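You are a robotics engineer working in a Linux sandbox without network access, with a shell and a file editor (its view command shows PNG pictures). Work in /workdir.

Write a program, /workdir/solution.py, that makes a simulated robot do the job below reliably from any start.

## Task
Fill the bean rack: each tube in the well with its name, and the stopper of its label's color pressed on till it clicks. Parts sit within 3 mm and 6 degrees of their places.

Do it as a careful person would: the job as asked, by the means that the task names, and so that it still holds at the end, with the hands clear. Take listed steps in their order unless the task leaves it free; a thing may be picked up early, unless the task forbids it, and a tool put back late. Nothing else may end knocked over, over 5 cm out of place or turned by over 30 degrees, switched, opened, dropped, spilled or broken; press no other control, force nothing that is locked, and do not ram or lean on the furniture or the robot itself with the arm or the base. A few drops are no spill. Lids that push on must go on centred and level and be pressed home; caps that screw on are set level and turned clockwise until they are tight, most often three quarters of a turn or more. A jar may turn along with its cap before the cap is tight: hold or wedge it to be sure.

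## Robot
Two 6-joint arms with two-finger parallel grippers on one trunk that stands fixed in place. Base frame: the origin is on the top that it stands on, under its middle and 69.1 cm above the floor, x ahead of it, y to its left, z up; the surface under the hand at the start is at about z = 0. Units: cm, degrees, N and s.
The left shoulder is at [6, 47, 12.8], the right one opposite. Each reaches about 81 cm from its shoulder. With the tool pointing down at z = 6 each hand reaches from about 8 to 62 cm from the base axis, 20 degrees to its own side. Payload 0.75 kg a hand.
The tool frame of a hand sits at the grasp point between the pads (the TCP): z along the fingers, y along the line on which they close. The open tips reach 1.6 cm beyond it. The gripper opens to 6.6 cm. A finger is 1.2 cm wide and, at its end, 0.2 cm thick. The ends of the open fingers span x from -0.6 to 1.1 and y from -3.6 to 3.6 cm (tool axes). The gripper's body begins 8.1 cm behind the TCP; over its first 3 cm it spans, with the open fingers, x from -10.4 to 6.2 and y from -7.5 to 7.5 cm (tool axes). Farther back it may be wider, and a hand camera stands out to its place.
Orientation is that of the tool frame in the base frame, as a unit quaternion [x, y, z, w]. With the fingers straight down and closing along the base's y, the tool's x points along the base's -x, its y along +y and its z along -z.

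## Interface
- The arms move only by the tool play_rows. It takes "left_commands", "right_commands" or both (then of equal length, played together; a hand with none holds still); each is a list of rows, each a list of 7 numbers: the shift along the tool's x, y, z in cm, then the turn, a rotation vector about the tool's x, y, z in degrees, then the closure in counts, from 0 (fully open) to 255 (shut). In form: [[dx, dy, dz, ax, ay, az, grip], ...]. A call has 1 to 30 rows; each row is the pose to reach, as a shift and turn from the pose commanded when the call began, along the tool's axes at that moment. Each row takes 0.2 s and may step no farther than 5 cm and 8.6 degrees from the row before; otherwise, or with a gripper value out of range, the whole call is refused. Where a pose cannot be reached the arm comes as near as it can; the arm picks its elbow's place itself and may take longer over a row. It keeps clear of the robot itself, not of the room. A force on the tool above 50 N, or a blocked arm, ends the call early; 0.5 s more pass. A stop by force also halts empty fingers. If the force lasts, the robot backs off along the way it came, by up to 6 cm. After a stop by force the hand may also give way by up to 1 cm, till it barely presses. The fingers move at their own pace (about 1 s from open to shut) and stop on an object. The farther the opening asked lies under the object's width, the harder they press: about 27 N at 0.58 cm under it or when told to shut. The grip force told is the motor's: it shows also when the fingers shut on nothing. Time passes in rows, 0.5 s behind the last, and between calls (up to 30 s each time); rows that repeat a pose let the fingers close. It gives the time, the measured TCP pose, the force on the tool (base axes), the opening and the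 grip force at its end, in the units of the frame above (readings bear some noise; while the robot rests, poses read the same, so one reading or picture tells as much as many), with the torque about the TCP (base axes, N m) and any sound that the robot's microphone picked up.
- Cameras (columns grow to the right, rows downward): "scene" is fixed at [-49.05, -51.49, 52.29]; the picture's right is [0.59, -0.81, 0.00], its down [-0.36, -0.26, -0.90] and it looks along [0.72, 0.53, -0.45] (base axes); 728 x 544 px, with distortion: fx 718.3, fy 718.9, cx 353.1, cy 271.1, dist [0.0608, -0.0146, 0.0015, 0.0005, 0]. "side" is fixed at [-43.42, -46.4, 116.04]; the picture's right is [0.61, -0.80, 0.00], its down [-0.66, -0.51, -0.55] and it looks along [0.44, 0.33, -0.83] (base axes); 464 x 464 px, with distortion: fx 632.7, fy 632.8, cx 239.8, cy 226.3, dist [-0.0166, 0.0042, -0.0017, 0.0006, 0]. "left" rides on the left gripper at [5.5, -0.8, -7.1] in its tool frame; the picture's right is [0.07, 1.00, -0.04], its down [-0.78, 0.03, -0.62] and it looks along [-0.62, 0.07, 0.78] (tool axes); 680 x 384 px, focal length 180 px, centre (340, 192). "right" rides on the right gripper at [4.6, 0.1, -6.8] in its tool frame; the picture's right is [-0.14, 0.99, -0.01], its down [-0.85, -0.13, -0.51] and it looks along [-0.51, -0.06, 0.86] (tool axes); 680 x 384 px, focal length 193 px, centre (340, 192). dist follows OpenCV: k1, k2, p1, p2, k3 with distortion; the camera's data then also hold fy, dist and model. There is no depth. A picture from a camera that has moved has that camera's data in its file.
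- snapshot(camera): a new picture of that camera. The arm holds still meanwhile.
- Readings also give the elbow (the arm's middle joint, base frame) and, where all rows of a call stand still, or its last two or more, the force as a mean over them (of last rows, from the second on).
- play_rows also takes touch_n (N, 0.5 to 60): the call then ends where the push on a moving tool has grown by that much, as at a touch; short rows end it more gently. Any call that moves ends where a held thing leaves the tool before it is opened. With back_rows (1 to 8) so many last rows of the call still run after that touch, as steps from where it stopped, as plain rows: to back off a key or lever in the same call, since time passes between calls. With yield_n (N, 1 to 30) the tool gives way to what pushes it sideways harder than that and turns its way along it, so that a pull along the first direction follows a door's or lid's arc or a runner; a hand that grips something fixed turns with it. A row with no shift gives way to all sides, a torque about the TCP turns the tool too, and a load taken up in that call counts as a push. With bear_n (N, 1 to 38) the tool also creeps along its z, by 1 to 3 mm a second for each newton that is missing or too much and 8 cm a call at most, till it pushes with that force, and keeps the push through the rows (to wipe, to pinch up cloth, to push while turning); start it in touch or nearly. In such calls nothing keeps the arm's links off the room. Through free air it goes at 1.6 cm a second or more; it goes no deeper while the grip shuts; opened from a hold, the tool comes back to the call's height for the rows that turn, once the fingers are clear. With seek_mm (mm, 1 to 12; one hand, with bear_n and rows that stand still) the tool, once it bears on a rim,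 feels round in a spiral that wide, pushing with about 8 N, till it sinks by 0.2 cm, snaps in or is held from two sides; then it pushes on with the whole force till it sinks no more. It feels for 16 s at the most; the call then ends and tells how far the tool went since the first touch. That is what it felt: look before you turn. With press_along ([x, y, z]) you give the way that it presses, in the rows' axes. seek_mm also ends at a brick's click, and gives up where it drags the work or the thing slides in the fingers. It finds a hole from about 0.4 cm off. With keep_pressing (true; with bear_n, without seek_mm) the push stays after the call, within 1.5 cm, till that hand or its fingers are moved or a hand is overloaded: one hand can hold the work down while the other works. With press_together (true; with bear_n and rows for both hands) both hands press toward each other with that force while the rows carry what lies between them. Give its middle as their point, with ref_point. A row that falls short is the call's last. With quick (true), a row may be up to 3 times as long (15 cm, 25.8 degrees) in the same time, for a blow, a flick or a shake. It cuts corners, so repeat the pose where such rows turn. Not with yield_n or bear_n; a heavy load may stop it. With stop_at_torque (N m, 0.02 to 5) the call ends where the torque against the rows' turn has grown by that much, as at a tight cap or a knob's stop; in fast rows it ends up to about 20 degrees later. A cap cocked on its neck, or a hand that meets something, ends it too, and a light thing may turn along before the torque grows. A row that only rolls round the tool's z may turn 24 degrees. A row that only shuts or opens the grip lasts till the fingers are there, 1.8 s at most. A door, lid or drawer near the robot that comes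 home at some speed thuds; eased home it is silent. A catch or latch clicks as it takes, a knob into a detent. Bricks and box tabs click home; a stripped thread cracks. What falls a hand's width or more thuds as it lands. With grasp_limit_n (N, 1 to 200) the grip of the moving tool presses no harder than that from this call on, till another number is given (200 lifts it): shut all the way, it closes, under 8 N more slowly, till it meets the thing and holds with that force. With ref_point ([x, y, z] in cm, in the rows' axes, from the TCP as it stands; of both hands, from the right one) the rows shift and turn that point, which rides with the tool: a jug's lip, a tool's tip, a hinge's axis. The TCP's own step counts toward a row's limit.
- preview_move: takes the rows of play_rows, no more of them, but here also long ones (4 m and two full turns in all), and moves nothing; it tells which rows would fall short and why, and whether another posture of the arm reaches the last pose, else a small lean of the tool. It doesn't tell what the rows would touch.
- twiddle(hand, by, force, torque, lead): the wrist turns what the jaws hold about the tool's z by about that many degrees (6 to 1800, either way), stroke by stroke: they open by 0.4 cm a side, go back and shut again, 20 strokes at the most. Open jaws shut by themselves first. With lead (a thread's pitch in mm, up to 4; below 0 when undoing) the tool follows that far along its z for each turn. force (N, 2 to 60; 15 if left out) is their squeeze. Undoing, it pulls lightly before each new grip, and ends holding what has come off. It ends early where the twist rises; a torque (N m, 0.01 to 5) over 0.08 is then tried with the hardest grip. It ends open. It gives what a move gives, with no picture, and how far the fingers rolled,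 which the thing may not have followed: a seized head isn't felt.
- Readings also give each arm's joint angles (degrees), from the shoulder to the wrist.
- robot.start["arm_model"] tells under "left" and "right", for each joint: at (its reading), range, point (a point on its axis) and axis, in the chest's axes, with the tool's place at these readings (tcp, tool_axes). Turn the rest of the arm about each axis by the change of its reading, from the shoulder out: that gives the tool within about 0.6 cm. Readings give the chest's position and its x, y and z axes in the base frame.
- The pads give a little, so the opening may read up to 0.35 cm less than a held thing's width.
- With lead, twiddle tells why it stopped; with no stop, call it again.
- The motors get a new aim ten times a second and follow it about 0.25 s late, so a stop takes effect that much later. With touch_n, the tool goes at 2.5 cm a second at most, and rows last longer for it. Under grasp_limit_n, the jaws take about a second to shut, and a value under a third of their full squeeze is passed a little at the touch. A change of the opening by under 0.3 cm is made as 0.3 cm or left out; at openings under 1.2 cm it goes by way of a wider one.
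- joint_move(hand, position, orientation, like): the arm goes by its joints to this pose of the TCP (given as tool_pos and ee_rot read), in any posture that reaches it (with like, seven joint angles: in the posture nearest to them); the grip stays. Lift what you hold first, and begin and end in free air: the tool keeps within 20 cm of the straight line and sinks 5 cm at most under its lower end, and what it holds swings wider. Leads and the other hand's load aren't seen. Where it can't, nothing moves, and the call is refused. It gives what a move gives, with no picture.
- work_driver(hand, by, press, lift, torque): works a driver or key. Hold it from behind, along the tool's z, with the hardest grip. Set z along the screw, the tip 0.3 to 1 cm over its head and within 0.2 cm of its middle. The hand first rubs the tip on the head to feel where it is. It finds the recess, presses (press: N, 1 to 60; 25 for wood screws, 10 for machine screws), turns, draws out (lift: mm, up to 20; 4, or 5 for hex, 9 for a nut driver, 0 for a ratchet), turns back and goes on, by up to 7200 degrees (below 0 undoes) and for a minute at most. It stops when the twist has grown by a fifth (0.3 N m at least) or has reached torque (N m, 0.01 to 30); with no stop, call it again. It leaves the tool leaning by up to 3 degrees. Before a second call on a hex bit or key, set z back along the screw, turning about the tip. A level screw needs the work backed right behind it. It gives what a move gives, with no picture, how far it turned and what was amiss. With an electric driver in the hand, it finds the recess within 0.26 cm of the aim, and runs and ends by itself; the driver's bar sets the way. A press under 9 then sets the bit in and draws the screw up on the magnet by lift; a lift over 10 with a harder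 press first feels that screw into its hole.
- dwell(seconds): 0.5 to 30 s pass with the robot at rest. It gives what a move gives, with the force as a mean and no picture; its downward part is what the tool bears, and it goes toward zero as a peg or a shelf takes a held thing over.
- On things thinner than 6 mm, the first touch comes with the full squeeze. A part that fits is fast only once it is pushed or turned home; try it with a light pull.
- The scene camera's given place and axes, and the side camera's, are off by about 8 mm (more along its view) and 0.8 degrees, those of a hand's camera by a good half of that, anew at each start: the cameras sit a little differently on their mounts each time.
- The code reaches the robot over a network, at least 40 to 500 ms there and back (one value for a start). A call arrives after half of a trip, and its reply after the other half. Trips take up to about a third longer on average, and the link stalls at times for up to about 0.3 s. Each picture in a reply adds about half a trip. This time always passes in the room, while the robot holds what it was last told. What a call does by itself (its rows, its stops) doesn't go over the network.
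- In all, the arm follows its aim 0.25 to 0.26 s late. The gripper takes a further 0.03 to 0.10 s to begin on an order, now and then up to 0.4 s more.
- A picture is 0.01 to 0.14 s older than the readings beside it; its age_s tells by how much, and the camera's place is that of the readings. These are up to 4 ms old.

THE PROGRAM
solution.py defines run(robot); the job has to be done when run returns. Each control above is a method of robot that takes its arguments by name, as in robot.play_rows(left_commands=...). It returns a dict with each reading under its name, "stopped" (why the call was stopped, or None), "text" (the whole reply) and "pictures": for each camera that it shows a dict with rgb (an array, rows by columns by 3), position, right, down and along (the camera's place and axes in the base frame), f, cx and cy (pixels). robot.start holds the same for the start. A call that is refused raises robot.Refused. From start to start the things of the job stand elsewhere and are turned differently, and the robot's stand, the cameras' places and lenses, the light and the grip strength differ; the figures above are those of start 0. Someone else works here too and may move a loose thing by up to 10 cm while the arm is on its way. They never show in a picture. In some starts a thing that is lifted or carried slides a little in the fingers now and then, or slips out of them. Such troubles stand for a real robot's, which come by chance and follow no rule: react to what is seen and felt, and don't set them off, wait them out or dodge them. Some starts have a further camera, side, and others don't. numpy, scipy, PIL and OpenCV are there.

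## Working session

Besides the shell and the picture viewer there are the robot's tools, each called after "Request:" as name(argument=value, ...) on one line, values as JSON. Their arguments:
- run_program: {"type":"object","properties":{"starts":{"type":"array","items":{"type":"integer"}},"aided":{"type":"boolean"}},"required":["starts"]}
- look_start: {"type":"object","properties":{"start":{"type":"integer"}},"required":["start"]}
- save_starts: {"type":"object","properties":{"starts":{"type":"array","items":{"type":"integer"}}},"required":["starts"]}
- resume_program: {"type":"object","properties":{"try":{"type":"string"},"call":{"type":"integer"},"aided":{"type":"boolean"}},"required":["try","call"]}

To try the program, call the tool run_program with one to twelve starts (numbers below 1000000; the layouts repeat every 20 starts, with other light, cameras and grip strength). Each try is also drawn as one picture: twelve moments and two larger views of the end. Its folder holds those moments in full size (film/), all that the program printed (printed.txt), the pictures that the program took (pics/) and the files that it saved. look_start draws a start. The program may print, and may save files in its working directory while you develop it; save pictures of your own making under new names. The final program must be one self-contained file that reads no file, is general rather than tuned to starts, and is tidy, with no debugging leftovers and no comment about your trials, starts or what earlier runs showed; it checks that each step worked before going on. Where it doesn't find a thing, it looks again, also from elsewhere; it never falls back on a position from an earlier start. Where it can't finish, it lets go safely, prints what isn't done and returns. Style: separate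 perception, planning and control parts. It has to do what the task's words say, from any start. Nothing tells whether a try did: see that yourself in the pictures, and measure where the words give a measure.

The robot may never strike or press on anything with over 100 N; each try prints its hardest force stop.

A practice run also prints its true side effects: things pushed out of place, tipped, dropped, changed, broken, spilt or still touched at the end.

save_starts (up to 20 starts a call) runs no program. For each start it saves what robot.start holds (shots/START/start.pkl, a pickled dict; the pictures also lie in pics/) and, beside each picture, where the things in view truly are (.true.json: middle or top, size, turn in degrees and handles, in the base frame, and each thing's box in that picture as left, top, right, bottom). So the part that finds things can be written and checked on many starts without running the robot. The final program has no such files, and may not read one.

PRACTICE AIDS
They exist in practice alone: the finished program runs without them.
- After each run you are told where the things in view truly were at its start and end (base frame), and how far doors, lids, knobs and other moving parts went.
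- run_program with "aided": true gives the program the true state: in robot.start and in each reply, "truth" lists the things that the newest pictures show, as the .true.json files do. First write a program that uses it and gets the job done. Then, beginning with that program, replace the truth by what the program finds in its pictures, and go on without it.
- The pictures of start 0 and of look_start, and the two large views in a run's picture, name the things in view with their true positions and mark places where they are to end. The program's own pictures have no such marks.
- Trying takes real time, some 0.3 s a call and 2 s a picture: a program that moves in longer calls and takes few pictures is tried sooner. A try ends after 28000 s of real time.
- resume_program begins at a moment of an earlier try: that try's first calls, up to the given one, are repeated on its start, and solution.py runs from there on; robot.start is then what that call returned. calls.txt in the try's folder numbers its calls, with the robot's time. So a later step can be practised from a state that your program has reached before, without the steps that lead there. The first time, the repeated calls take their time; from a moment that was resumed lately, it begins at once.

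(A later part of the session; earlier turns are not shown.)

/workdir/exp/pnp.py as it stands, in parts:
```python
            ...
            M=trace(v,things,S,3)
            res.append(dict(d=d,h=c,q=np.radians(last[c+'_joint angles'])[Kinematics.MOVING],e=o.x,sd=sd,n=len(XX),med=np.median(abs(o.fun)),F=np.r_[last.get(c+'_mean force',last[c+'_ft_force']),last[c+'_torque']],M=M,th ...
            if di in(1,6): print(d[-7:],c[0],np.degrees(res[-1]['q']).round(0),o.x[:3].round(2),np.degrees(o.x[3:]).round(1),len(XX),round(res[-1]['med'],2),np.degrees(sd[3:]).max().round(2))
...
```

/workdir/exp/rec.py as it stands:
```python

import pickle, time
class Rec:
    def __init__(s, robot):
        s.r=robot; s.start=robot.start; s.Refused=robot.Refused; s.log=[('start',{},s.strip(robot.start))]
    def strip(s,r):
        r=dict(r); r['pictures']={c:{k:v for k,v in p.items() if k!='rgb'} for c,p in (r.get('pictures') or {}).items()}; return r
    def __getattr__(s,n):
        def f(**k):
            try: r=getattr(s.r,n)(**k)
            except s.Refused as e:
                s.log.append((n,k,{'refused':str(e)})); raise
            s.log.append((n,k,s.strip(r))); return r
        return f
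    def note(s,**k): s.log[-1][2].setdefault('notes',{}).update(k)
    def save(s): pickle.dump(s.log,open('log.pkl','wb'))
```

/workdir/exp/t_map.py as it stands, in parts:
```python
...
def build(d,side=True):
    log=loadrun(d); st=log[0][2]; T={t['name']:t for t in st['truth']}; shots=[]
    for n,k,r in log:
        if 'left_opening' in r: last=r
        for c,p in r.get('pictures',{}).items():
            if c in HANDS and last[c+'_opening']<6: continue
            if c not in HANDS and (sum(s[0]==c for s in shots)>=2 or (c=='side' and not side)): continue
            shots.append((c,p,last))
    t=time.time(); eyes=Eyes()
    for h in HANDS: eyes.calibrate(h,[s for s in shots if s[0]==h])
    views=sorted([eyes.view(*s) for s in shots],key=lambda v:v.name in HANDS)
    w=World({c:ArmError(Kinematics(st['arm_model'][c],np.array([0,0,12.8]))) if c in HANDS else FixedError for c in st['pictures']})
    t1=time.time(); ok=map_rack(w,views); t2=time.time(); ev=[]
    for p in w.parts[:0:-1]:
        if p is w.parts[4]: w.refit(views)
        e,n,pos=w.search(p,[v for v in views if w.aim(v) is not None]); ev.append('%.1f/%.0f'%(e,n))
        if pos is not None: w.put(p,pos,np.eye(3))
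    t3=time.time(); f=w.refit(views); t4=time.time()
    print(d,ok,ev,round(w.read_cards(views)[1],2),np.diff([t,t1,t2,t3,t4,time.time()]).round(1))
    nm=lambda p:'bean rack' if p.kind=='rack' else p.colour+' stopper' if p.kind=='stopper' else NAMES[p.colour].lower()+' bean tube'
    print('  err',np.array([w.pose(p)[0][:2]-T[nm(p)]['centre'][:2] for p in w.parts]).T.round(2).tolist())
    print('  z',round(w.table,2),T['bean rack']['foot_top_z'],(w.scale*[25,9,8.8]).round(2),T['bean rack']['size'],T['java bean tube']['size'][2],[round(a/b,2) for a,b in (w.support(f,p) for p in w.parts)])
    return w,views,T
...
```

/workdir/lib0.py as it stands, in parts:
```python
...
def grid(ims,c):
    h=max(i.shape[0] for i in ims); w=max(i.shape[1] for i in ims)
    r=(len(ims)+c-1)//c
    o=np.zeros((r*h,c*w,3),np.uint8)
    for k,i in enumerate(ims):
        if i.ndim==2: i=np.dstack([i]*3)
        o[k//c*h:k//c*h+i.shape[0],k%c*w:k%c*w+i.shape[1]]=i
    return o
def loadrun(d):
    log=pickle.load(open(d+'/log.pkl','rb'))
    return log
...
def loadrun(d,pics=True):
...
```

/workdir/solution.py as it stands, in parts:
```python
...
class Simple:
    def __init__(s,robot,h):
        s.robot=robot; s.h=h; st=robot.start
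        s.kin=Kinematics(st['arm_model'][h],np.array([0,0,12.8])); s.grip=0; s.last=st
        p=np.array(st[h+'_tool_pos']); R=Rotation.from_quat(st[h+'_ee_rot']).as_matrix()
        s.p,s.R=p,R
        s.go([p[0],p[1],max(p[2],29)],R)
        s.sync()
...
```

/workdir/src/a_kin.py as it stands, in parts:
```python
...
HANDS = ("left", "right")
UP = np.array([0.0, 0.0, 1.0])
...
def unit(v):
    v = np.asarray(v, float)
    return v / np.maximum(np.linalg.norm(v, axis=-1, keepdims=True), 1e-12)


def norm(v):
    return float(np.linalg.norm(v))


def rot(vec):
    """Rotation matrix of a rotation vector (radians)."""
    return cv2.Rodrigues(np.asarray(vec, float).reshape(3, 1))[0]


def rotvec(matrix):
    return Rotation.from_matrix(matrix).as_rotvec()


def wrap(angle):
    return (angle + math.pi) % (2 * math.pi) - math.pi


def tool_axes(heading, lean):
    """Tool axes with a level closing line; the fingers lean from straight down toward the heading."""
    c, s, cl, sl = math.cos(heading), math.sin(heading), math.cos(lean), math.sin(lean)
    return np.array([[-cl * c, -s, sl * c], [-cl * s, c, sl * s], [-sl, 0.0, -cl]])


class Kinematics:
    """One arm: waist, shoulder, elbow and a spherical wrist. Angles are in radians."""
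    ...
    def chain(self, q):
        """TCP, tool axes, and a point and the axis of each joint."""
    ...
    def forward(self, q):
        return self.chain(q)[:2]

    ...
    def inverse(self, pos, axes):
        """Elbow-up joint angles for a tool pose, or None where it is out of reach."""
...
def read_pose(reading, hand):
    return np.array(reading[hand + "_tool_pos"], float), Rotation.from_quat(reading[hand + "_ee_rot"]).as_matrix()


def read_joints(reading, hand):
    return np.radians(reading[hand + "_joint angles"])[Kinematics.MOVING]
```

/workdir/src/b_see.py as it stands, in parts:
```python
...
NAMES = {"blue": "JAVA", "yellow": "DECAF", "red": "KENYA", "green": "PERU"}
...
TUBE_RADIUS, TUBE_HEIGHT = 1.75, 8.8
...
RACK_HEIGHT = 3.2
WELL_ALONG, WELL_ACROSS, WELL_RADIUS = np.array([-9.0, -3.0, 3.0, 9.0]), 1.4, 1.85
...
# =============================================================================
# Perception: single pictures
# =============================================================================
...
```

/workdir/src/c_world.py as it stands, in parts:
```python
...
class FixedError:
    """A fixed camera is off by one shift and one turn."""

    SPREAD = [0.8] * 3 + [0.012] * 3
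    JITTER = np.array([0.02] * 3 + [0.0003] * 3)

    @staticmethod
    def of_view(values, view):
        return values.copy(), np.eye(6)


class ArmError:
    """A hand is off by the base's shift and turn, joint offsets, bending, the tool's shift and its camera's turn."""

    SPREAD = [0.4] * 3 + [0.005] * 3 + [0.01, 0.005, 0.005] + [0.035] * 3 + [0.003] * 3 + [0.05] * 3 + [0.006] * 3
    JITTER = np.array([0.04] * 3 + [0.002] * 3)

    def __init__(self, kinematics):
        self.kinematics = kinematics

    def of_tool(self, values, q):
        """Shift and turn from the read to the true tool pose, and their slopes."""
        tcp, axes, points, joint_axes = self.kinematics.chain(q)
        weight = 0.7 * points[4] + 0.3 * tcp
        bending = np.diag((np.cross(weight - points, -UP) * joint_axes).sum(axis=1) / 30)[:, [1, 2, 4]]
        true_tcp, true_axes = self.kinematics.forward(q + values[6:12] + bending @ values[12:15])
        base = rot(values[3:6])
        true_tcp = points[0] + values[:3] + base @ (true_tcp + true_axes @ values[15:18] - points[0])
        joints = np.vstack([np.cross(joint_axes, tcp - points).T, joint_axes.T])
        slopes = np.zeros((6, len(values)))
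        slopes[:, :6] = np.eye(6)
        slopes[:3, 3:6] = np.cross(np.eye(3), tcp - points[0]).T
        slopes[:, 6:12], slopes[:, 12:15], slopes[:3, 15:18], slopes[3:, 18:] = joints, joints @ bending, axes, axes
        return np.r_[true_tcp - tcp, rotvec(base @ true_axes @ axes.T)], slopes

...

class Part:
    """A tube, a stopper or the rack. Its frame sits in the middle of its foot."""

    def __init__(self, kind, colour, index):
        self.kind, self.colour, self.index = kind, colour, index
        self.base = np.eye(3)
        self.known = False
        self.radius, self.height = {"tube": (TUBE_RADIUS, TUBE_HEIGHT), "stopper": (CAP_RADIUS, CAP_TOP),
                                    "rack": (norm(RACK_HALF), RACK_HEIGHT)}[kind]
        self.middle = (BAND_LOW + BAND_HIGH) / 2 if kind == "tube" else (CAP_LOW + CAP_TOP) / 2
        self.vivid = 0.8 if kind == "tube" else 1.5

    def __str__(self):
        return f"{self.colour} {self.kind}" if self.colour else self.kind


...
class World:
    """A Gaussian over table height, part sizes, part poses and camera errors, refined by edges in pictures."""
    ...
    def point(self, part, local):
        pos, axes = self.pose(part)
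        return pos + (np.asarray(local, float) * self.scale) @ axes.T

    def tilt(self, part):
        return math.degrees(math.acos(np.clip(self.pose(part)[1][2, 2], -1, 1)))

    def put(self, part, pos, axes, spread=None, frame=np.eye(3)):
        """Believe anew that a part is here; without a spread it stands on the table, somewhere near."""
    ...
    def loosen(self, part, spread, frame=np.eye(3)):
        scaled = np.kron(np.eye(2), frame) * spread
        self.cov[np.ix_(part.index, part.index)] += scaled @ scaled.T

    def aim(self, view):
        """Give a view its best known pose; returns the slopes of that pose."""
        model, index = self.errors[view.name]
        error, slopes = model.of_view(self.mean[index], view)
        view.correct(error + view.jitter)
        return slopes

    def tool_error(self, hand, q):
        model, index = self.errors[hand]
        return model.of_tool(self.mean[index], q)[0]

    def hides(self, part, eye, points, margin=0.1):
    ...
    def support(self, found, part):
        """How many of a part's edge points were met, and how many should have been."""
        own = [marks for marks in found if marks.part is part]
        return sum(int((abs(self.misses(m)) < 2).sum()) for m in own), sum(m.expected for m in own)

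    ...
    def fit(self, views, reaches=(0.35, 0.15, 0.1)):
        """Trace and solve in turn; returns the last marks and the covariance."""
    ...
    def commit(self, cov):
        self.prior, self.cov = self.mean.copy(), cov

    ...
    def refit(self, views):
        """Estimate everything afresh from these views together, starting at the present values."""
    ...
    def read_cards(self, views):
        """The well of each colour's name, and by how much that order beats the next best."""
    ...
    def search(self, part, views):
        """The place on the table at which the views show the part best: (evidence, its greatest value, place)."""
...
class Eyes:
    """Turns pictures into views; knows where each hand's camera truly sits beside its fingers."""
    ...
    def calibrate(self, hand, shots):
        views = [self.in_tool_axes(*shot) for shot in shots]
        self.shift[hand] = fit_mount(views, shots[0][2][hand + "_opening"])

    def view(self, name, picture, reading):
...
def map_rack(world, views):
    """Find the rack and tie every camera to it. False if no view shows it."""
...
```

```bash
cd /workdir && cat > src/e_arm.py <<'E'
from c_world import *  # DEV

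# =============================================================================
# Control: one arm
# =============================================================================

FULL_OPENING = 6.6


class Link:
    """The robot's calls, with the newest readings kept at hand."""

    def __init__(self, robot):
        self.robot, self.reading = robot, robot.start

    def play(self, hand, rows, **options):
        self.reading = self.robot.play_rows(**{hand + "_commands": np.array(rows, float).tolist()}, **options)
        return self.reading

    def shot(self, camera):
        return camera, self.robot.snapshot(camera=camera)["pictures"][camera], self.reading


class Arm:
    """Moves a hand along joint paths, leading each soft joint by its sag and its friction."""

    FRICTION = np.radians([0.2, 0.33, 0.4, 0.1, 0.05, 0.3])
    STIFFNESS = np.array([43.0, 265.0, 227.0, 78.0, 37.0, 10.0]) * 100

    def __init__(self, link, hand, kinematics, world):
        self.link, self.hand, self.kinematics, self.world = link, hand, kinematics, world
        self.drag = np.zeros(6)
        self.opening_asked = FULL_OPENING
        self.command = None

    def reading(self, name):
        return self.link.reading[f"{self.hand}_{name}"]

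    @property
    def joints(self):
        q = read_joints(self.link.reading, self.hand)
        fine = self.kinematics.inverse(*read_pose(self.link.reading, self.hand))
        return fine if fine is not None and abs(fine - q).max() < 0.02 else q

    @property
    def pose(self):
        return self.world.tool_pose(self.hand, self.joints)

    def lead(self, q):
        tcp, _, points, axes = self.kinematics.chain(q)
        weight = 0.8 * points[4] + 0.2 * tcp
        return 3.3e-4 * (np.cross(weight - points, UP) * axes).sum(axis=1) * [0, 1, 1, 2, 4, 0] + self.FRICTION * self.drag

    def send(self, commands, **options):
        """Play joint commands as rows, from the present command on; ends at the first stop."""
        closure = float(np.clip(255 * (1 - self.opening_asked / FULL_OPENING), 0, 255))
        for chunk in np.array_split(commands, math.ceil(len(commands) / 30)):
            pos, axes = self.kinematics.forward(self.command)
            rows = [[*((p - pos) @ axes), *np.degrees(rotvec(axes.T @ a)), closure] for p, a in map(self.kinematics.forward, chunk)]
            reply = self.link.play(self.hand, np.round(rows, 4), **options)
            self.command = chunk[-1]
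            if reply["stopped"]:
                break
        return reply

    def follow(self, path, **options):
        """Go through these joint angles, one row each."""
        last = self.joints
        self.command = last + self.lead(last)
        commands = []
        for q in path:
            self.drag = np.clip(self.drag + (q - last) / math.radians(0.08), -1, 1)
            commands.append(q + self.lead(q))
            last = q
        return self.send(commands + commands[-1:], **options)

    def open_to(self, opening, **options):
        self.opening_asked = opening
        return self.follow([self.joints], **options)
E
python - <<'E'
s=open('/workdir/src/c_world.py').read()
s=s.replace('''    def tool_error(self, hand, q):
        model, index = self.errors[hand]
        return model.of_tool(self.mean[index], q)[0]
''','''    def tool_pose(self, hand, q):
        """Where the tool truly is at these joint readings."""
        model, index = self.errors[hand]
        return model.true_pose(self.mean[index], q)

    def joints_for(self, hand, pos, axes):
        """The joint readings at which the tool truly has this pose, or None."""
        kinematics = self.errors[hand][0].kinematics
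        q = first = kinematics.inverse(pos, axes)
        for _ in range(2):
            reached = None if q is None else kinematics.inverse(*self.tool_pose(hand, q))
            q = None if reached is None else q + wrap(first - reached)
        return q
''')
a=s.index('    def of_tool('); b=s.index('class Part')
s=s[:a]+'''    @staticmethod
    def bending(tcp, points, joint_axes):
        weight = 0.7 * points[4] + 0.3 * tcp - points
        return np.diag((weight[:, 0] * joint_axes[:, 1] - weight[:, 1] * joint_axes[:, 0]) / 30)[:, [1, 2, 4]]

    def true_pose(self, values, q):
        tcp, _, points, joint_axes = self.kinematics.chain(q)
        tcp, axes = self.kinematics.forward(q + values[6:12] + self.bending(tcp, points, joint_axes) @ values[12:15])
        base = rot(values[3:6])
        return points[0] + values[:3] + base @ (tcp + axes @ values[15:18] - points[0]), base @ axes

    def of_view(self, values, view):
        """Shift and turn from the told to the true camera pose, and their slopes."""
        tcp, axes, points, joint_axes = self.kinematics.chain(view.joints)
        true_tcp, true_axes = self.true_pose(values, view.joints)
        joints = np.vstack([np.cross(joint_axes, tcp - points).T, joint_axes.T])
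        slopes = np.zeros((6, len(values)))
        slopes[:, :6] = np.eye(6)
        slopes[:3, 3:6] = np.cross(np.eye(3), tcp - points[0]).T
        slopes[:, 6:12], slopes[:, 12:15] = joints, joints @ self.bending(tcp, points, joint_axes)
        slopes[:3, 15:18] = slopes[3:, 18:] = axes
        return np.r_[true_tcp - tcp, rotvec(true_axes @ rot(values[18:]) @ axes.T)], slopes


'''+s[b:]
open('/workdir/src/c_world.py','w').write(s)
E
cat > mk.sh <<'E'
#!/bin/bash
# usage: mk.sh files...
cd /workdir; python - "$@" <<'P'
import sys
out=[]
for f in sys.argv[1:]:
    out.append(''.join(l for l in open(f) if not l.rstrip().endswith('# DEV')).strip('\n'))
open('solution.py','w').write('\n\n\n'.join(out)+'\n')
P
python -m py_compile solution.py && wc -l solution.py
E
chmod +x mk.sh
cat > exp/common.py <<'E'
r_=np.radians
np.set_printoptions(precision=2,suppress=True,linewidth=170)
def tname(p): return 'bean rack' if p.kind=='rack' else p.colour+' stopper' if p.kind=='stopper' else NAMES[p.colour].lower()+' bean tube'
class X:
    def __init__(s,robot):
        s.robot=robot; st=robot.start; s.link=Link(robot)
        s.kin={h:Kinematics(st['arm_model'][h],np.array([0,0,12.8])) for h in HANDS}
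        s.w=World({c:ArmError(s.kin[c]) if c in HANDS else FixedError for c in st['pictures']})
        s.A={h:Arm(s.link,h,s.kin[h],s.w) for h in HANDS}; s.eyes=Eyes()
    def go(s,h,p,R,step=3.5,**k):
        a=s.A[h]; p0,R0=a.pose; p=np.array(p,float); v=rotvec(R0.T@R)
        n=int(max(1,np.ceil(1.5*norm(p-p0)/step),np.ceil(1.5*np.degrees(norm(v))/7)))
        t=np.arange(1,n+1)/n; t=t*t*(3-2*t)
        r=a.follow([s.w.joints_for(h,p0+(p-p0)*u,R0@rot(v*u)) for u in t],**k)
        return r
    def jgo(s,h,p,R):
        a=s.A[h]; q0=a.joints; q=s.w.joints_for(h,np.array(p,float),R); p0,R0=a.pose
        n=int(max(2,np.ceil(1.5*norm(p-p0)/3),np.ceil(1.5*np.degrees(norm(q-q0))/6)))
        t=np.arange(1,n+1)/n; t=t*t*(3-2*t)
        return a.follow([q0+(q-q0)*u for u in t])
    def err(s,h,p,R):
        p0,R0=s.A[h].pose; return np.r_[p0-p,np.degrees(rotvec(R0@R.T))]
    def settle(s,h,p,R,n=4,say=False,**k):
        for i in range(n):
            r=s.go(h,p,R,**k); e=s.err(h,p,R)
            if say: print('  settle',e,s.A[h].drag)
            if norm(e[:3])<0.05: break
        return r
    def survey(s):
        st=s.robot.start; shots=[(c,p,st) for c,p in st['pictures'].items()]
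        for h,sg in (('right',-1),('left',1)):
            p=s.A[h].pose[0]; d=unit((p-s.kin[h].shoulder)*[1,1,0])
            s.jgo(h,np.r_[(p-3*d)[:2],32],rot(np.cross(d,UP)*0.2)@s.A[h].pose[1])
            s.jgo(h,np.array([30,sg*38,32]),tool_axes(r_(-20*sg),0))
        shots+=[s.link.shot(c) for c in st['pictures']]
        for h,sg in (('left',1),('right',-1)):
            for x,y,z,hd,ln in [(18,20,31,-30,10),(28,5,31,-20,15),(44,10,31,-45,35),(48,28,31,-70,15)]:
                s.jgo(h,np.array([x,sg*y,z]),tool_axes(r_(hd*sg),r_(ln))); shots.append(s.link.shot(h))
            s.jgo(h,np.array([30,sg*38,32]),tool_axes(r_(-20*sg),0))
        for h in HANDS: s.eyes.calibrate(h,[x for x in shots if x[0]==h])
        s.views=views=sorted([s.eyes.view(*x) for x in shots],key=lambda v:v.name in HANDS); w=s.w
        print('rack',map_rack(w,views))
        for p in w.parts[:0:-1]:
            if p is w.parts[4]: w.refit(views)
            e,n,pos=w.search(p,[v for v in views if w.aim(v) is not None]); w.put(p,pos,np.eye(3))
        w.refit(views); s.order,m=w.read_cards(views); print(s.order,m)
    def truth(s,p):
        for n,k,r in s.robot.log[::-1]:
            for t in r.get('truth') or []:
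                if t['name']==tname(p): return t
    def look(s,*cams,part=None,say=''):
        vs=[s.eyes.view(*s.link.shot(c)) for c in cams]; f,cov=s.w.fit(vs); s.w.commit(cov)
        if part:
            t=s.truth(part); print(say,'est',s.w.point(part,[0,0,part.height/2]),round(s.w.tilt(part),1),'true',t['centre'],t.get('tilt'),s.w.support(f,part))
    def say(s,h,n):
        r=s.link.reading; print(n,s.A[h].pose[0],'F',r[h+'_ft_force'],'op',r[h+'_opening'],r[h+'_grip_force'],r['stopped'],{k:v for k,v in r.items() if not k.startswith(('left','right','chest')) and k not in('stopped','t','text','pictures','truth')})
E
cat > exp/e2.py <<'E'
def run(robot):
    robot=Rec(robot)
    try:
        x=X(robot); x.survey(); w=x.w; h='right'; a=x.A[h]; R=tool_axes(r_(70),0)
        for part in (w.tubes['red'],w.stoppers['yellow']):
            tube=part.kind=='tube'
            top=lambda:w.point(part,[0,0,part.height])
            p=top(); x.jgo(h,np.r_[p[:2],22],R); x.settle(h,top()+5*UP,R,say=True); x.look(h,part=part,say='hover')
            g=top()-1.2*UP if tube else top()-0.1*UP
            x.settle(h,g+3.6*UP*(1 if tube else 0.7),R,say=True); x.settle(h,g,R,say=True); x.look(h,part=part,say='at')
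            a.open_to(0); x.say(h,'shut'); w.loosen(part,[.2,.2,.1,.03,.03,.001]); x.look(h,'scene',part=part,say='held')
            def hold():
                p0,R0=a.pose; pp,pR=w.pose(part); return (pp-p0)@R0,R0.T@pR
            def carry(H):
                p0,R0=a.pose; w.put(part,p0+R0@H[0],R0@H[1],[.2,.1,.2,.03,.05,.001],R0)
            H=hold(); print('H',H[0],H[1][:,2])
            x.go(h,np.r_[g[:2],21 if tube else 16],R); x.say(h,'up'); carry(H); x.look(h,'scene',part=part,say='up'); H=hold(); print('H',H[0],H[1][:,2])
            goal=lambda:w.point(w.rack,[WELL_ALONG[3],WELL_ACROSS,RACK_HEIGHT]) if tube else w.point(w.tubes['red'],[0,0,TUBE_HEIGHT])
            def tool(d):
                R2=rot(np.cross(R@H[1][:,2],UP))@R
                return goal()+d*UP-R2@H[0],R2
            x.go(h,np.r_[tool(0)[0][:2],21 if tube else 16],R)
            for d in (2,0.5):
                x.settle(h,*tool(d),say=True); carry(H); x.look(h,'scene',part=part,say='over'); H=hold(); print('H',H[0],H[1][:,2])
            x.settle(h,*tool(0.3))
            for d in ((-0.3,-1,-1.8,-2.2,-2.5,-2.8,-3.1) if tube else (0,-0.2,-0.4,-0.6,-0.8,-1,-1.2,-1.2,-1.2)):
                x.go(h,*tool(d)); print(d,x.err(h,*tool(d)),end=' '); x.say(h,'')
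                if a.reading('ft_force')[2]>(12 if tube else 35): break
            carry(H); x.look(h,'scene',part=part,say='in')
            a.open_to(5.2); x.say(h,'open'); x.go(h,a.pose[0]+6*UP,R); a.open_to(6.6); w.loosen(part,[.1,.1,.3,.03,.03,.001]); x.look(h,'scene',part=part,say='left')
            x.go(h,a.pose[0]+4*UP,R)
    finally: robot.save()
E
./mk.sh src/a_kin.py src/b_see.py src/c_world.py src/e_arm.py exp/rec.py exp/common.py exp/e2.py
```

```text
1054 solution.py
```

Request:
run_program(starts=[0], aided=true)

```text
start 0: the program ran to its end; ended at 161 s after 127 calls; force stops 0; side effects: none; picture: runs/005_start0/film.png
truly, at the start (base frame, cm): java bean tube middle [44.7, 16.3, 4.6], turned -19.0 degrees; decaf bean tube middle [40.4, 11.3, 4.6], turned -150.0 degrees; kenya bean tube middle [28.0, -27.3, 4.6], turned 161.0 degrees; peru bean tube middle [38.9, -11.9, 4.6], turned 9.0 degrees; blue stopper middle [4.9, -30.0, 1.2], turned -89.0 degrees; yellow stopper middle [35.0, -31.1, 1.2], turned -67.0 degrees; red stopper middle [17.4, 12.4, 1.2], turned -141.0 degrees; green stopper middle [18.1, -11.5, 1.2], turned -56.0 degrees; steel pitcher middle [32.2, 23.3, 6.7], turned -127.0 degrees; bean rack middle [30.7, -5.2, 1.6], turned -103.0 degrees; coffee tin middle [55.3, -14.7, 5.0], turned 172.0 degrees; scrap tray middle [37.7, 41.8, 1.0], turned -126.0 degrees
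truly, at the end (base frame, cm): java bean tube middle [44.7, 16.3, 4.6], turned -19.0 degrees; decaf bean tube middle [40.4, 11.3, 4.6], turned -150.0 degrees; kenya bean tube middle [30.0, -14.1, 5.2], turned 163.0 degrees; peru bean tube middle [38.9, -11.9, 4.6], turned 9.0 degrees; blue stopper middle [4.9, -30.0, 1.2], turned -89.0 degrees; yellow stopper middle [30.0, -14.1, 10.3], turned -67.0 degrees; red stopper middle [17.4, 12.4, 1.2], turned -141.0 degrees; green stopper middle [18.1, -11.5, 1.2], turned -56.0 degrees; bean rack middle [30.7, -5.2, 1.6], turned -103.0 degrees; coffee tin middle [55.3, -14.7, 5.0], turned 172.0 degrees; steel pitcher middle [32.2, 23.3, 6.7], turned -127.0 degrees; scrap tray middle [37.7, 41.8, 1.0], turned -126.0 degrees; red seal middle [24.5, 51.8, 0.9], turned 97.0 degrees; cracked seal middle [44.3, 55.5, 0.9], turned 111.0 degrees
    1.  ]
  settle [-0.02 -0.05 -0.05 -0.2  -0.01 -0.06] [ 1.   -0.67  1.    1.   -1.   -1.  ]
  settle [-0.16  0.14 -0.05  0.22  0.4   0.52] [ 0.3  -1.    0.25  1.   -0.8  -1.  ]
  settle [ 0.16 -0.02  0.11 -0.06 -0.18 -0.08] [-1.  1.  1. -1. -1.  1.]
  settle [ 0.11 -0.04 -0.01  0.1  -0.21 -0.25] [-0.03  0.98  1.    1.   -1.   -0.52]
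  settle [-0.04  0.06 -0.04  0.13 -0.05  0.16] [ 1.    0.9   0.71  1.    1.   -1.  ]
  settle [-0.09  0.05 -0.01  0.    0.14  0.23] [-0.06  1.   -0.87 -0.38  1.    0.85]
at est [ 34.9  -30.94   1.13] 0.0 true [35.0, -31.1, 1.2] 0 (30, 32)
shut [ 34.89 -30.84   2.41] F [-6.0, -2.6, 0.1] op 3.58 27.0 None {}
held est [ 34.82 -30.89   1.09] 0.4 true [34.9, -31.1, 1.2] 0 (39, 53)
H [0.06 0.04 2.6 ] [ 0.    0.01 -1.  ]
up [ 34.77 -31.1   15.75] F [0.1, 1.4, -5.4] op 3.58 26.7 None {}
up est [ 34.67 -31.17  14.43] 2.0 true [34.8, -31.4, 14.6] 0 (37, 53)
H [0.05 0.04 2.6 ] [ 0.03  0.02 -1.  ]
  settle [ 0.    0.    0.03  0.01 -0.05  0.62] [-1.  1.  1.  1. -1. -1.]
over est [ 29.89 -13.91  13.16] 1.5 true [30.0, -14.1, 13.3] 2 (36, 54)
H [ 0.02 -0.    2.65] [ 0.05  0.03 -1.  ]
  settle [-0.03 -0.01  0.01  0.16  0.3  -0.19] [-0.02  1.    1.    0.35 -1.    1.  ]
over est [ 29.83 -13.91  11.78] 0.9 true [30.0, -14.1, 11.9] 3 (39, 55)
H [ 0.01 -0.02  2.55] [ 0.06  0.03 -1.  ]
0 [ 0.06 -0.12 -0.06 -0.16 -0.15 -0.04]  [ 30.01 -13.89  12.39] F [-0.3, 1.1, 2.8] op 3.69 26.5 None {}
-0.2 [ 0.   -0.12 -0.1  -0.2   0.1  -0.21]  [ 29.95 -13.89  12.15] F [-0.3, -1.5, 2.5] op 3.69 27.4 None {}
-0.4 [-0.01  0.1   0.01  0.2  -0.05  0.19]  [ 29.94 -13.67  12.06] F [1.7, 0.6, 3.0] op 3.69 26.9 None {}
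-0.6 [-0.05 -0.02 -0.01  0.04 -0.02  0.18]  [ 29.9  -13.79  11.84] F [0.9, -0.5, 2.3] op 3.69 27.2 None {}
-0.8 [-0.06 -0.01  0.07 -0.2   0.1  -0.14]  [ 29.89 -13.78  11.72] F [-1.7, -1.8, 2.8] op 3.69 27.4 None {}
-1 [ 0.13  0.15  0.15  0.47 -0.29 -0.16]  [ 30.07 -13.62  11.6 ] F [1.8, 2.7, 4.7] op 3.69 27.2 None {}
-1.2 [ 0.06  0.03  0.3   0.26 -0.15  0.32]  [ 30.01 -13.74  11.55] F [0.8, -0.2, 8.3] op 3.69 27.3 None {}
-1.2 [ 0.23  0.14  0.25  0.67 -0.57 -0.01]  [ 30.18 -13.63  11.49] F [0.5, 1.7, 9.2] op 3.69 27.3 None {'heard': 'snap'}
-1.2 [ 0.2   0.09  0.24  0.42 -0.46 -0.58]  [ 30.14 -13.68  11.48] F [5.9, 3.6, 12.0] op 3.69 26.8 None {}
in est [ 30.05 -13.82  10.21] 1.1 true [30.2, -14.0, 10.3] 2 (29, 39)
open [ 30.11 -13.73  11.49] F [-2.8, -3.9, -0.6] op 5.18 0.1 None {}
left est [ 29.91 -13.95  10.22] 0.9 true [30.0, -14.1, 10.3] 0 (64, 64)
```

```bash
cd /workdir && head -62 runs/005_start0/printed.txt | cut -c1-130; ls runs/005_start0/pics | tr '\n' ' '; python -c "
from lib0 import *
log=loadrun('runs/005_start0')
ims=[p['rgb'][:330,130:550] for n,k,r in log for c,p in r.get('pictures',{}).items() if c=='right']
print(len(ims))
save('tmp/g.png',grid(ims[5:],4))
"
```

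```text
rack True
{'blue': 0, 'yellow': 1, 'red': 2, 'green': 3} 0.7468107020004053
  settle [-0.09  0.03 -0.07 -0.    0.24  0.31] [ 1.  1.  1.  1. -1. -1.]
  settle [ 0.05  0.08 -0.07  0.05 -0.27  0.05] [ 0.41  0.15  0.12 -1.   -1.    1.  ]
  settle [-0.06 -0.07 -0.01 -0.13  0.43  0.16] [-1.   -0.68 -0.91  0.85  1.   -0.79]
  settle [ 0.08 -0.04  0.01 -0.14  0.02 -0.42] [ 0.96 -1.    0.07 -1.   -1.    1.  ]
hover est [ 27.89 -27.16   4.54] 0.0 true [28.0, -27.3, 4.6] 0 (32, 56)
  settle [ 0.02  0.08  0.14  0.11 -0.19  0.13] [ 1.    1.    1.   -0.36 -1.   -1.  ]
  settle [-0.12  0.11 -0.08  0.17  0.13  0.21] [-0.54  1.    1.    0.31 -1.   -1.  ]
  settle [ 0.07 -0.04  0.02  0.08  0.06  0.03] [-1.    0.75 -0.9  -1.    1.    0.59]
  settle [ 0.08 -0.08  0.01  0.04 -0.1  -0.45] [ 1.    0.49 -0.22 -1.    0.76  1.  ]
  settle [-0.09  0.01  0.03 -0.17  0.02  0.07] [ 1.   1.   1.  -0.6 -1.  -1. ]
  settle [-0.05  0.02 -0.02 -0.04 -0.17  0.32] [-1.  1.  1.  1. -1. -1.]
  settle [-0.02 -0.02 -0.03  0.03  0.14 -0.09] [-1.    1.   -0.77  1.    0.88 -0.58]
at est [ 27.88 -27.16   4.55] 0.0 true [28.0, -27.3, 4.6] 0 (38, 56)
shut [ 27.96 -27.15   7.98] F [-3.0, -2.7, -0.5] op 3.31 26.3 None {}
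held est [ 27.88 -27.15   4.61] 1.0 true [28.0, -27.3, 4.6] 0 (68, 100)
H [-0.05  0.06  8.06] [ 0.02 -0.   -1.  ]
up [ 27.89 -27.21  20.98] F [0.3, 0.3, -5.7] op 3.31 26.8 None {}
up est [ 27.83 -27.23  17.6 ] 0.9 true [27.9, -27.4, 17.6] 0 (58, 99)
H [-0.05  0.07  8.08] [ 0.02 -0.   -1.  ]
  settle [-0.01  0.07  0.04  0.37 -0.06  0.13] [ 1.  1.  1. -1. -1.  1.]
  settle [-0.01 -0.09 -0.17 -0.34  0.16 -0.03] [ 1.    1.   -0.54 -1.    1.    1.  ]
  settle [ 0.05  0.05 -0.1  -0.12  0.04 -0.13] [ 1.   -1.   -1.   -0.18 -0.21  0.83]
  settle [-0.    0.04 -0.09 -0.17  0.13  0.29] [ 0.94 -1.    0.79  0.3  -0.39 -0.92]
over est [ 29.99 -13.89   9.87] 0.3 true [30.1, -14.1, 9.9] 1 (60, 100)
H [-0.03  0.    8.08] [ 0.02  0.   -1.  ]
  settle [-0.07  0.07  0.34  0.46 -0.2  -0.07] [ 0.05  1.    1.    1.   -1.    1.  ]
  settle [ 0.    0.04 -0.06  0.14 -0.14  0.07] [-1.    1.    1.   -0.35 -0.98 -0.58]
  settle [-0.02 -0.08 -0.01 -0.21  0.18  0.18] [-1.    1.   -0.98  0.13  1.   -0.44]
  settle [-0.01 -0.06  0.   -0.21  0.18 -0.07] [-0.4   0.49 -0.48 -0.13 -1.    1.  ]
over est [ 29.92 -13.93   8.45] 0.5 true [30.0, -14.1, 8.4] 1 (62, 100)
H [-0.05 -0.04  8.09] [ 0.02  0.01 -1.  ]
-0.3 [-0.   -0.03  0.1   0.24 -0.06 -0.59]  [ 30.   -13.83  11.15] F [-0.8, -1.4, 2.2] op 3.29 26.3 None {}
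-1 [ 0.05  0.01  0.02 -0.01 -0.11 -0.05]  [ 30.05 -13.79  10.37] F [0.9, 0.8, 3.9] op 3.29 26.8 None {}
-1.8 [0.03 0.04 0.03 0.12 0.11 0.23]  [ 30.03 -13.76   9.58] F [0.1, 1.2, 4.2] op 3.29 26.6 None {}
-2.2 [ 0.03 -0.08 -0.06  0.01  0.03  0.11]  [ 30.03 -13.88   9.09] F [0.3, -0.5, 2.0] op 3.29 26.2 None {}
-2.5 [ 0.01  0.01  0.   -0.15  0.06  0.1 ]  [ 30.01 -13.79   8.85] F [0.9, -0.7, 2.4] op 3.29 26.8 None {}
-2.8 [-0.    0.05  0.07 -0.04 -0.14 -0.4 ]  [ 30.   -13.75   8.62] F [4.0, 2.9, 7.2] op 3.29 26.0 None {}
-3.1 [ 0.    0.03  0.36  0.13 -0.17  0.17]  [ 30.   -13.77   8.61] F [0.6, 2.2, 13.5] op 3.29 27.0 None {}
in est [ 29.96 -13.81   5.23] 0.9 true [30.1, -14.0, 5.3] 1 (57, 100)
open [ 29.98 -13.81   8.6 ] F [-1.2, -1.2, -1.4] op 5.2 0.1 None {}
left est [ 29.94 -13.8    5.13] 1.1 true [30.0, -14.0, 5.2] 0 (67, 112)
  settle [-0.03  0.    0.18  0.   -0.17 -0.16] [ 1.  1.  1. -1. -1.  1.]
  settle [ 0.07  0.02 -0.01  0.07 -0.27  0.08] [ 0.05  1.    1.    0.15 -1.   -1.  ]
  settle [ 0.05  0.02 -0.01  0.   -0.17  0.08] [-0.19  1.    0.19  1.    1.   -0.82]
  settle [-0.14  0.09 -0.02  0.26  0.27  0.18] [-0.74  0.92 -0.01  1.    1.   -0.97]
hover est [ 34.9  -30.95   1.12] 0.0 true [35.0, -31.1, 1.2] 0 (32, 32)
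  settle [ 0.   -0.11  0.07 -0.1   0.05 -0.05] [-1.  1.  1. -1. -1.  1.]
  settle [ 0.03 -0.12 -0.06 -0.27  0.09 -0.37] [ 0.7   1.    1.   -0.11 -1.    1.  ]
  settle [-0.02 -0.05 -0.05 -0.2  -0.01 -0.06] [ 1.   -0.67  1.    1.   -1.   -1.  ]
  settle [-0.16  0.14 -0.05  0.22  0.4   0.52] [ 0.3  -1.    0.25  1.   -0.8  -1.  ]
  settle [ 0.16 -0.02  0.11 -0.06 -0.18 -0.08] [-1.  1.  1. -1. -1.  1.]
  settle [ 0.11 -0.04 -0.01  0.1  -0.21 -0.25] [-0.03  0.98  1.    1.   -1.   -0.52]
  settle [-0.04  0.06 -0.04  0.13 -0.05  0.16] [ 1.    0.9   0.71  1.    1.   -1.  ]
  settle [-0.09  0.05 -0.01  0.    0.14  0.23] [-0.06  1.   -0.87 -0.38  1.    0.85]
at est [ 34.9  -30.94   1.13] 0.0 true [35.0, -31.1, 1.2] 0 (30, 32)
shut [ 34.89 -30.84   2.41] F [-6.0, -2.6, 0.1] op 3.58 27.0 None {}
held est [ 34.82 -30.89   1.09] 0.4 true [34.9, -31.1, 1.2] 0 (39, 53)
H [0.06 0.04 2.6 ] [ 0.    0.01 -1.  ]
up [ 34.77 -31.1   15.75] F [0.1, 1.4, -5.4] op 3.58 26.7 None {}
up est [ 34.67 -31.17  14.43] 2.0 true [34.8, -31.4, 14.6] 0 (37, 53)
000_left.json 000_left.png 000_right.json 000_right.png 000_scene.json 000_scene.png 000_side.json 000_side.png 007_scene.json 007_scene.png 008_right.json 008_right.png 009_left.json 009_left.png 010_side.json 010_side.png 012_left.json 012_left.png 015_left.json 015_left.png 018_left.json 018_left.png 020_left.json 020_left.png 024_right.json 024_right.png 027_right.json 027_right.png 029_right.json 029_right.png 032_right.json 032_right.png 040_right.json 040_right.png 050_right.json 050_right.png 052_right.json 052_right.png 053_scene.json 053_scene.png 055_right.json 055_right.png 056_scene.json 056_scene.png 063_right.json 063_right.png 064_scene.json 064_scene.png 069_right.json 069_right.png 070_scene.json 070_scene.png 084_right.json 084_right.png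 085_scene.json 085_scene.png 089_right.json 089_right.png 090_scene.json 090_scene.png 098_right.json 098_right.png 108_right.json 108_right.png 111_right.json 111_right.png 112_scene.json 112_scene.png 114_right.json 114_right.png 115_scene.json 115_scene.png 118_right.json 118_right.png 119_scene.json 119_scene.png 121_right.json 121_right.png 122_scene.json 122_scene.png 137_right.json 137_right.png 138_scene.json 138_scene.png 142_right.json 142_right.png 143_scene.json 143_scene.png 22
```

View /workdir/tmp/g.png

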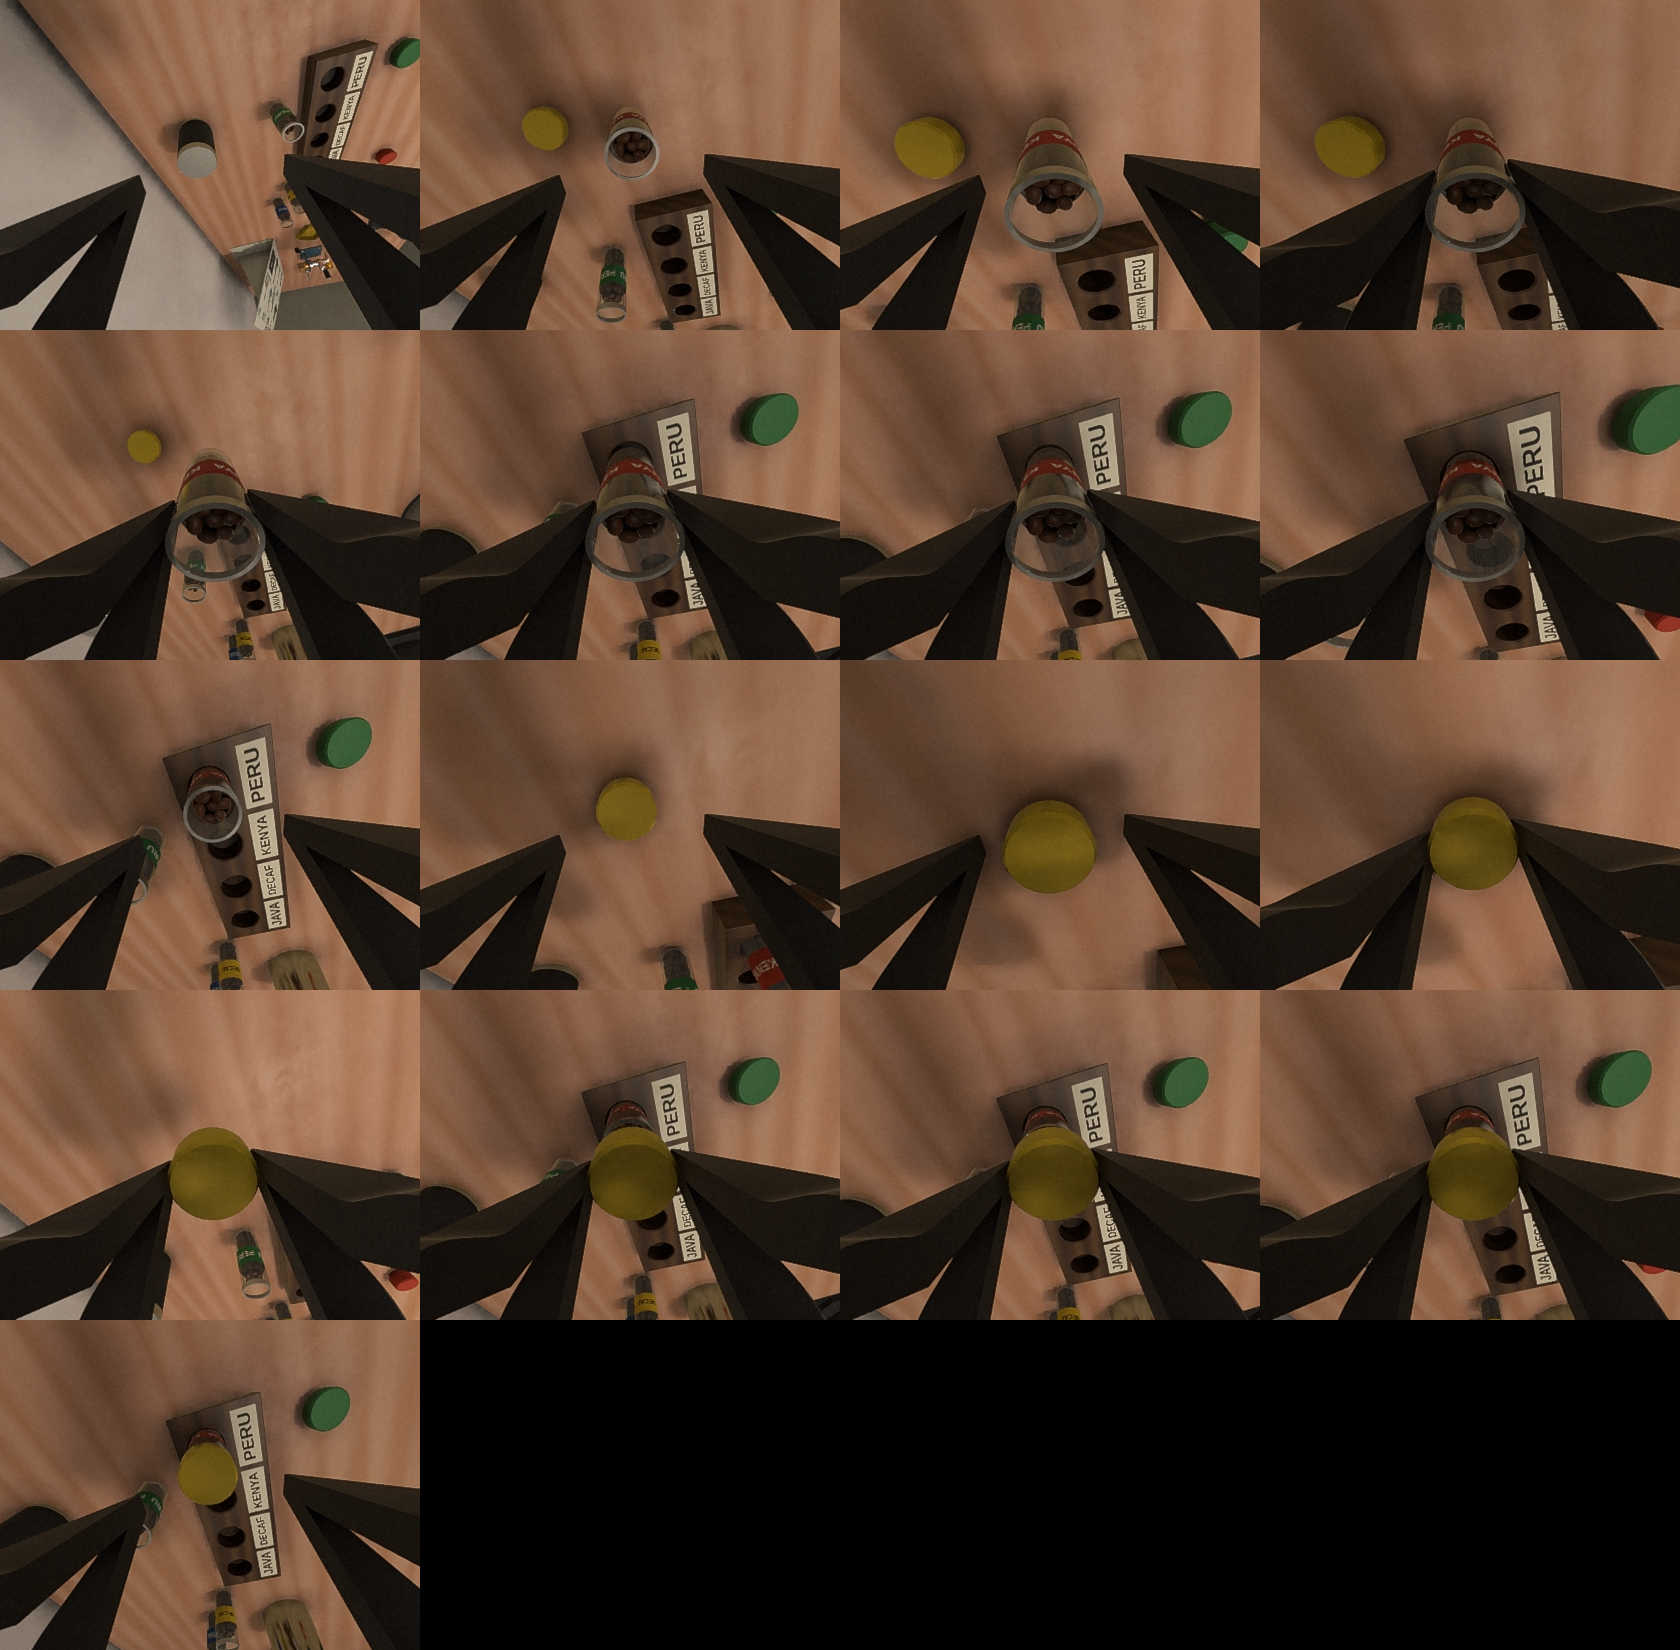

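```bash
cd /workdir && export OPENBLAS_NUM_THREADS=1 && cat > exp/servo3.py <<'E'
import sys; sys.path.insert(0,'/workdir')
from lib0 import *
from a_kin import *
np.set_printoptions(precision=2,formatter={'float':lambda x:'%5.2f'%x})
log=loadrun(sys.argv[1],False); h='right'
k=Kinematics(log[0][2]['arm_model'][h],np.array([0,0,12.8])); last=log[0][2]; c=0
for n,kw,r in log:
    if h+'_joint angles' not in r: continue
    if h+'_commands' in kw:
        p,R=read_pose(last,h); row=np.array(kw[h+'_commands'][-1]); q0=k.inverse(p,R)
        dc=np.degrees(k.inverse(p+R@row[:3],R@rot(np.radians(row[3:6])))-q0); dq=np.degrees(k.inverse(*read_pose(r,h))-q0)
        c+=1
        if 8<c<36: print(dc,np.degrees(read_joints(r,h)-read_joints(last,h)),R@row[:3],read_pose(r,h)[0]-p)
    last=r
E
python exp/servo3.py runs/005_start0
```

```text
[ 0.04  2.97 12.36  0.48 -15.11 -0.11] [ 0.20  3.00 12.30  0.30 -14.90 -0.30] [-0.07  0.23 -7.89] [-0.09  0.21 -7.94]
[-0.16 -0.35 -0.43 -0.37 -0.04  0.92] [ 0.00  0.00  0.10 -0.10 -0.50  0.40] [ 0.30 -0.00  0.40] [ 0.14  0.06  0.00]
[-0.43 -0.34 -0.50  0.33  0.49 -0.68] [-0.20  0.00 -0.20  0.20  0.80 -0.40] [ 0.13 -0.04  0.42] [-0.11 -0.16  0.06]
[ 0.55 -0.20  0.47 -0.38 -0.49  0.91] [ 0.00  0.00  0.00 -0.20 -0.30  0.60] [-0.16  0.07 -0.13] [ 0.14  0.03  0.02]
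[ 0.20  2.32  3.94  0.12 -5.35 -0.88] [ 0.30  1.60  3.40 -0.10 -5.30 -0.20] [-0.29 -0.05 -3.12] [-0.08  0.17 -2.44]
[-0.43  0.13  0.16  0.12 -0.07 -0.01] [ 0.00  0.10  0.20  0.40 -0.20 -0.30] [ 0.07 -0.18 -0.15] [-0.14  0.03 -0.23]
[-0.27 -0.10 -0.91 -0.36  0.30  0.61] [-0.30  0.10 -0.20 -0.30  0.20  0.00] [ 0.47  0.08  0.50] [ 0.19 -0.15  0.10]
[ 0.61 -0.11  0.33 -0.09 -0.03  0.40] [ 0.00  0.00  0.00 -0.10  0.00  0.50] [-0.31  0.10 -0.10] [ 0.01 -0.04  0.00]
[ 0.20  3.51  4.62  0.08 -7.42 -0.87] [ 0.40  3.00  4.30 -0.10 -7.30 -0.10] [-0.34 -0.09 -3.96] [-0.19  0.12 -3.58]
[-0.61  0.06  0.01  0.28 -0.20 -0.21] [ 0.00  0.20  0.00  0.00 -0.20 -0.10] [ 0.20 -0.13 -0.04] [ 0.04  0.01 -0.05]
[-0.20  0.09 -0.85  0.17  0.24  0.16] [-0.30  0.00  0.00  0.30  0.10 -0.10] [ 0.35  0.25  0.34] [ 0.03 -0.04 -0.02]
[ 0.00  0.00  0.00  0.00  0.00  0.00] [-0.20  0.20 -0.20  0.10  0.00 -0.30] [ 0.00  0.00  0.00] [ 0.09  0.01 -0.02]
[ 0.72 -8.39 -18.42 -0.45 25.90  0.90] [ 0.30 -7.70 -18.10 -0.30 25.80  0.80] [-0.16  0.03 13.51] [-0.02 -0.11 13.00]
[11.76 22.01 -25.12  0.52  3.29 11.23] [11.90 21.70 -25.70 -0.20  3.80 11.40] [ 2.01 13.61 -0.43] [ 2.10 13.54  0.09]
[ 0.06  2.66 12.04 -0.31 -12.93  0.18] [ 0.00  2.50 11.30  0.10 -13.10  0.10] [-0.17 -0.31 -8.13] [ 0.00  0.07 -7.67]
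[ 0.01  0.14 -0.74 -0.17  0.41  0.18] [ 0.00  0.40  0.00 -0.30  0.40  0.10] [ 0.16  0.14  0.28] [ 0.01 -0.16 -0.21]
[ 0.03 -0.84 -0.29  0.16 -0.15 -0.07] [ 0.00  0.00 -0.20  0.00 -0.10  0.10] [ 0.04  0.19  0.75] [ 0.05  0.14  0.07]
[-0.02 -0.24  0.85  0.08 -0.02 -0.66] [ 0.10  0.00  0.00  0.00  0.10 -0.40] [-0.25 -0.33 -0.26] [-0.05 -0.01  0.01]
[-0.25  1.19  2.14  0.28 -2.85  0.79] [ 0.00  0.00  1.90  0.40 -2.70  0.30] [ 0.02 -0.10 -1.93] [-0.11  0.07 -1.07]
[-0.30  0.46  0.03 -0.25  0.00 -0.60] [ 0.00  0.40  0.40 -0.20 -0.40  0.00] [ 0.23 -0.19 -0.34] [ 0.07 -0.03 -0.40]
[-0.05  0.03 -0.95  0.08  0.42  0.05] [-0.10  0.10 -0.30  0.10  0.60 -0.20] [ 0.19  0.26  0.46] [-0.02 -0.12  0.05]
[ 0.17 -0.21  0.23 -0.04 -0.37  0.66] [ 0.00  0.00 -0.10  0.00  0.00  0.20] [-0.08  0.08  0.03] [ 0.01  0.02  0.01]
[-0.38  0.29  0.81  0.61 -0.45 -1.06] [-0.20  0.00  0.20  0.50 -0.80 -0.40] [-0.10 -0.25 -0.62] [ 0.03  0.20 -0.11]
[-0.14  0.15 -0.24  0.01  0.55 -0.13] [ 0.00  0.20  0.10  0.00  0.50  0.00] [ 0.04 -0.12  0.01] [-0.10 -0.22 -0.17]
[-0.05 -0.19 -0.64 -0.12 -0.20  0.22] [-0.10  0.00 -0.30 -0.10 -0.10 -0.10] [ 0.29  0.28  0.46] [ 0.21  0.07  0.16]
[ 0.06 -0.46  1.02  0.25 -0.20  0.27] [ 0.00  0.00  0.40  0.00 -0.10  0.00] [-0.36 -0.28 -0.18] [-0.12 -0.10 -0.21]
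[-0.00  0.80  0.55  0.10 -1.02  0.23] [ 0.00  0.10  0.60  0.20 -1.00  0.50] [ 0.00  0.06 -0.85] [ 0.01  0.05 -0.37]
```

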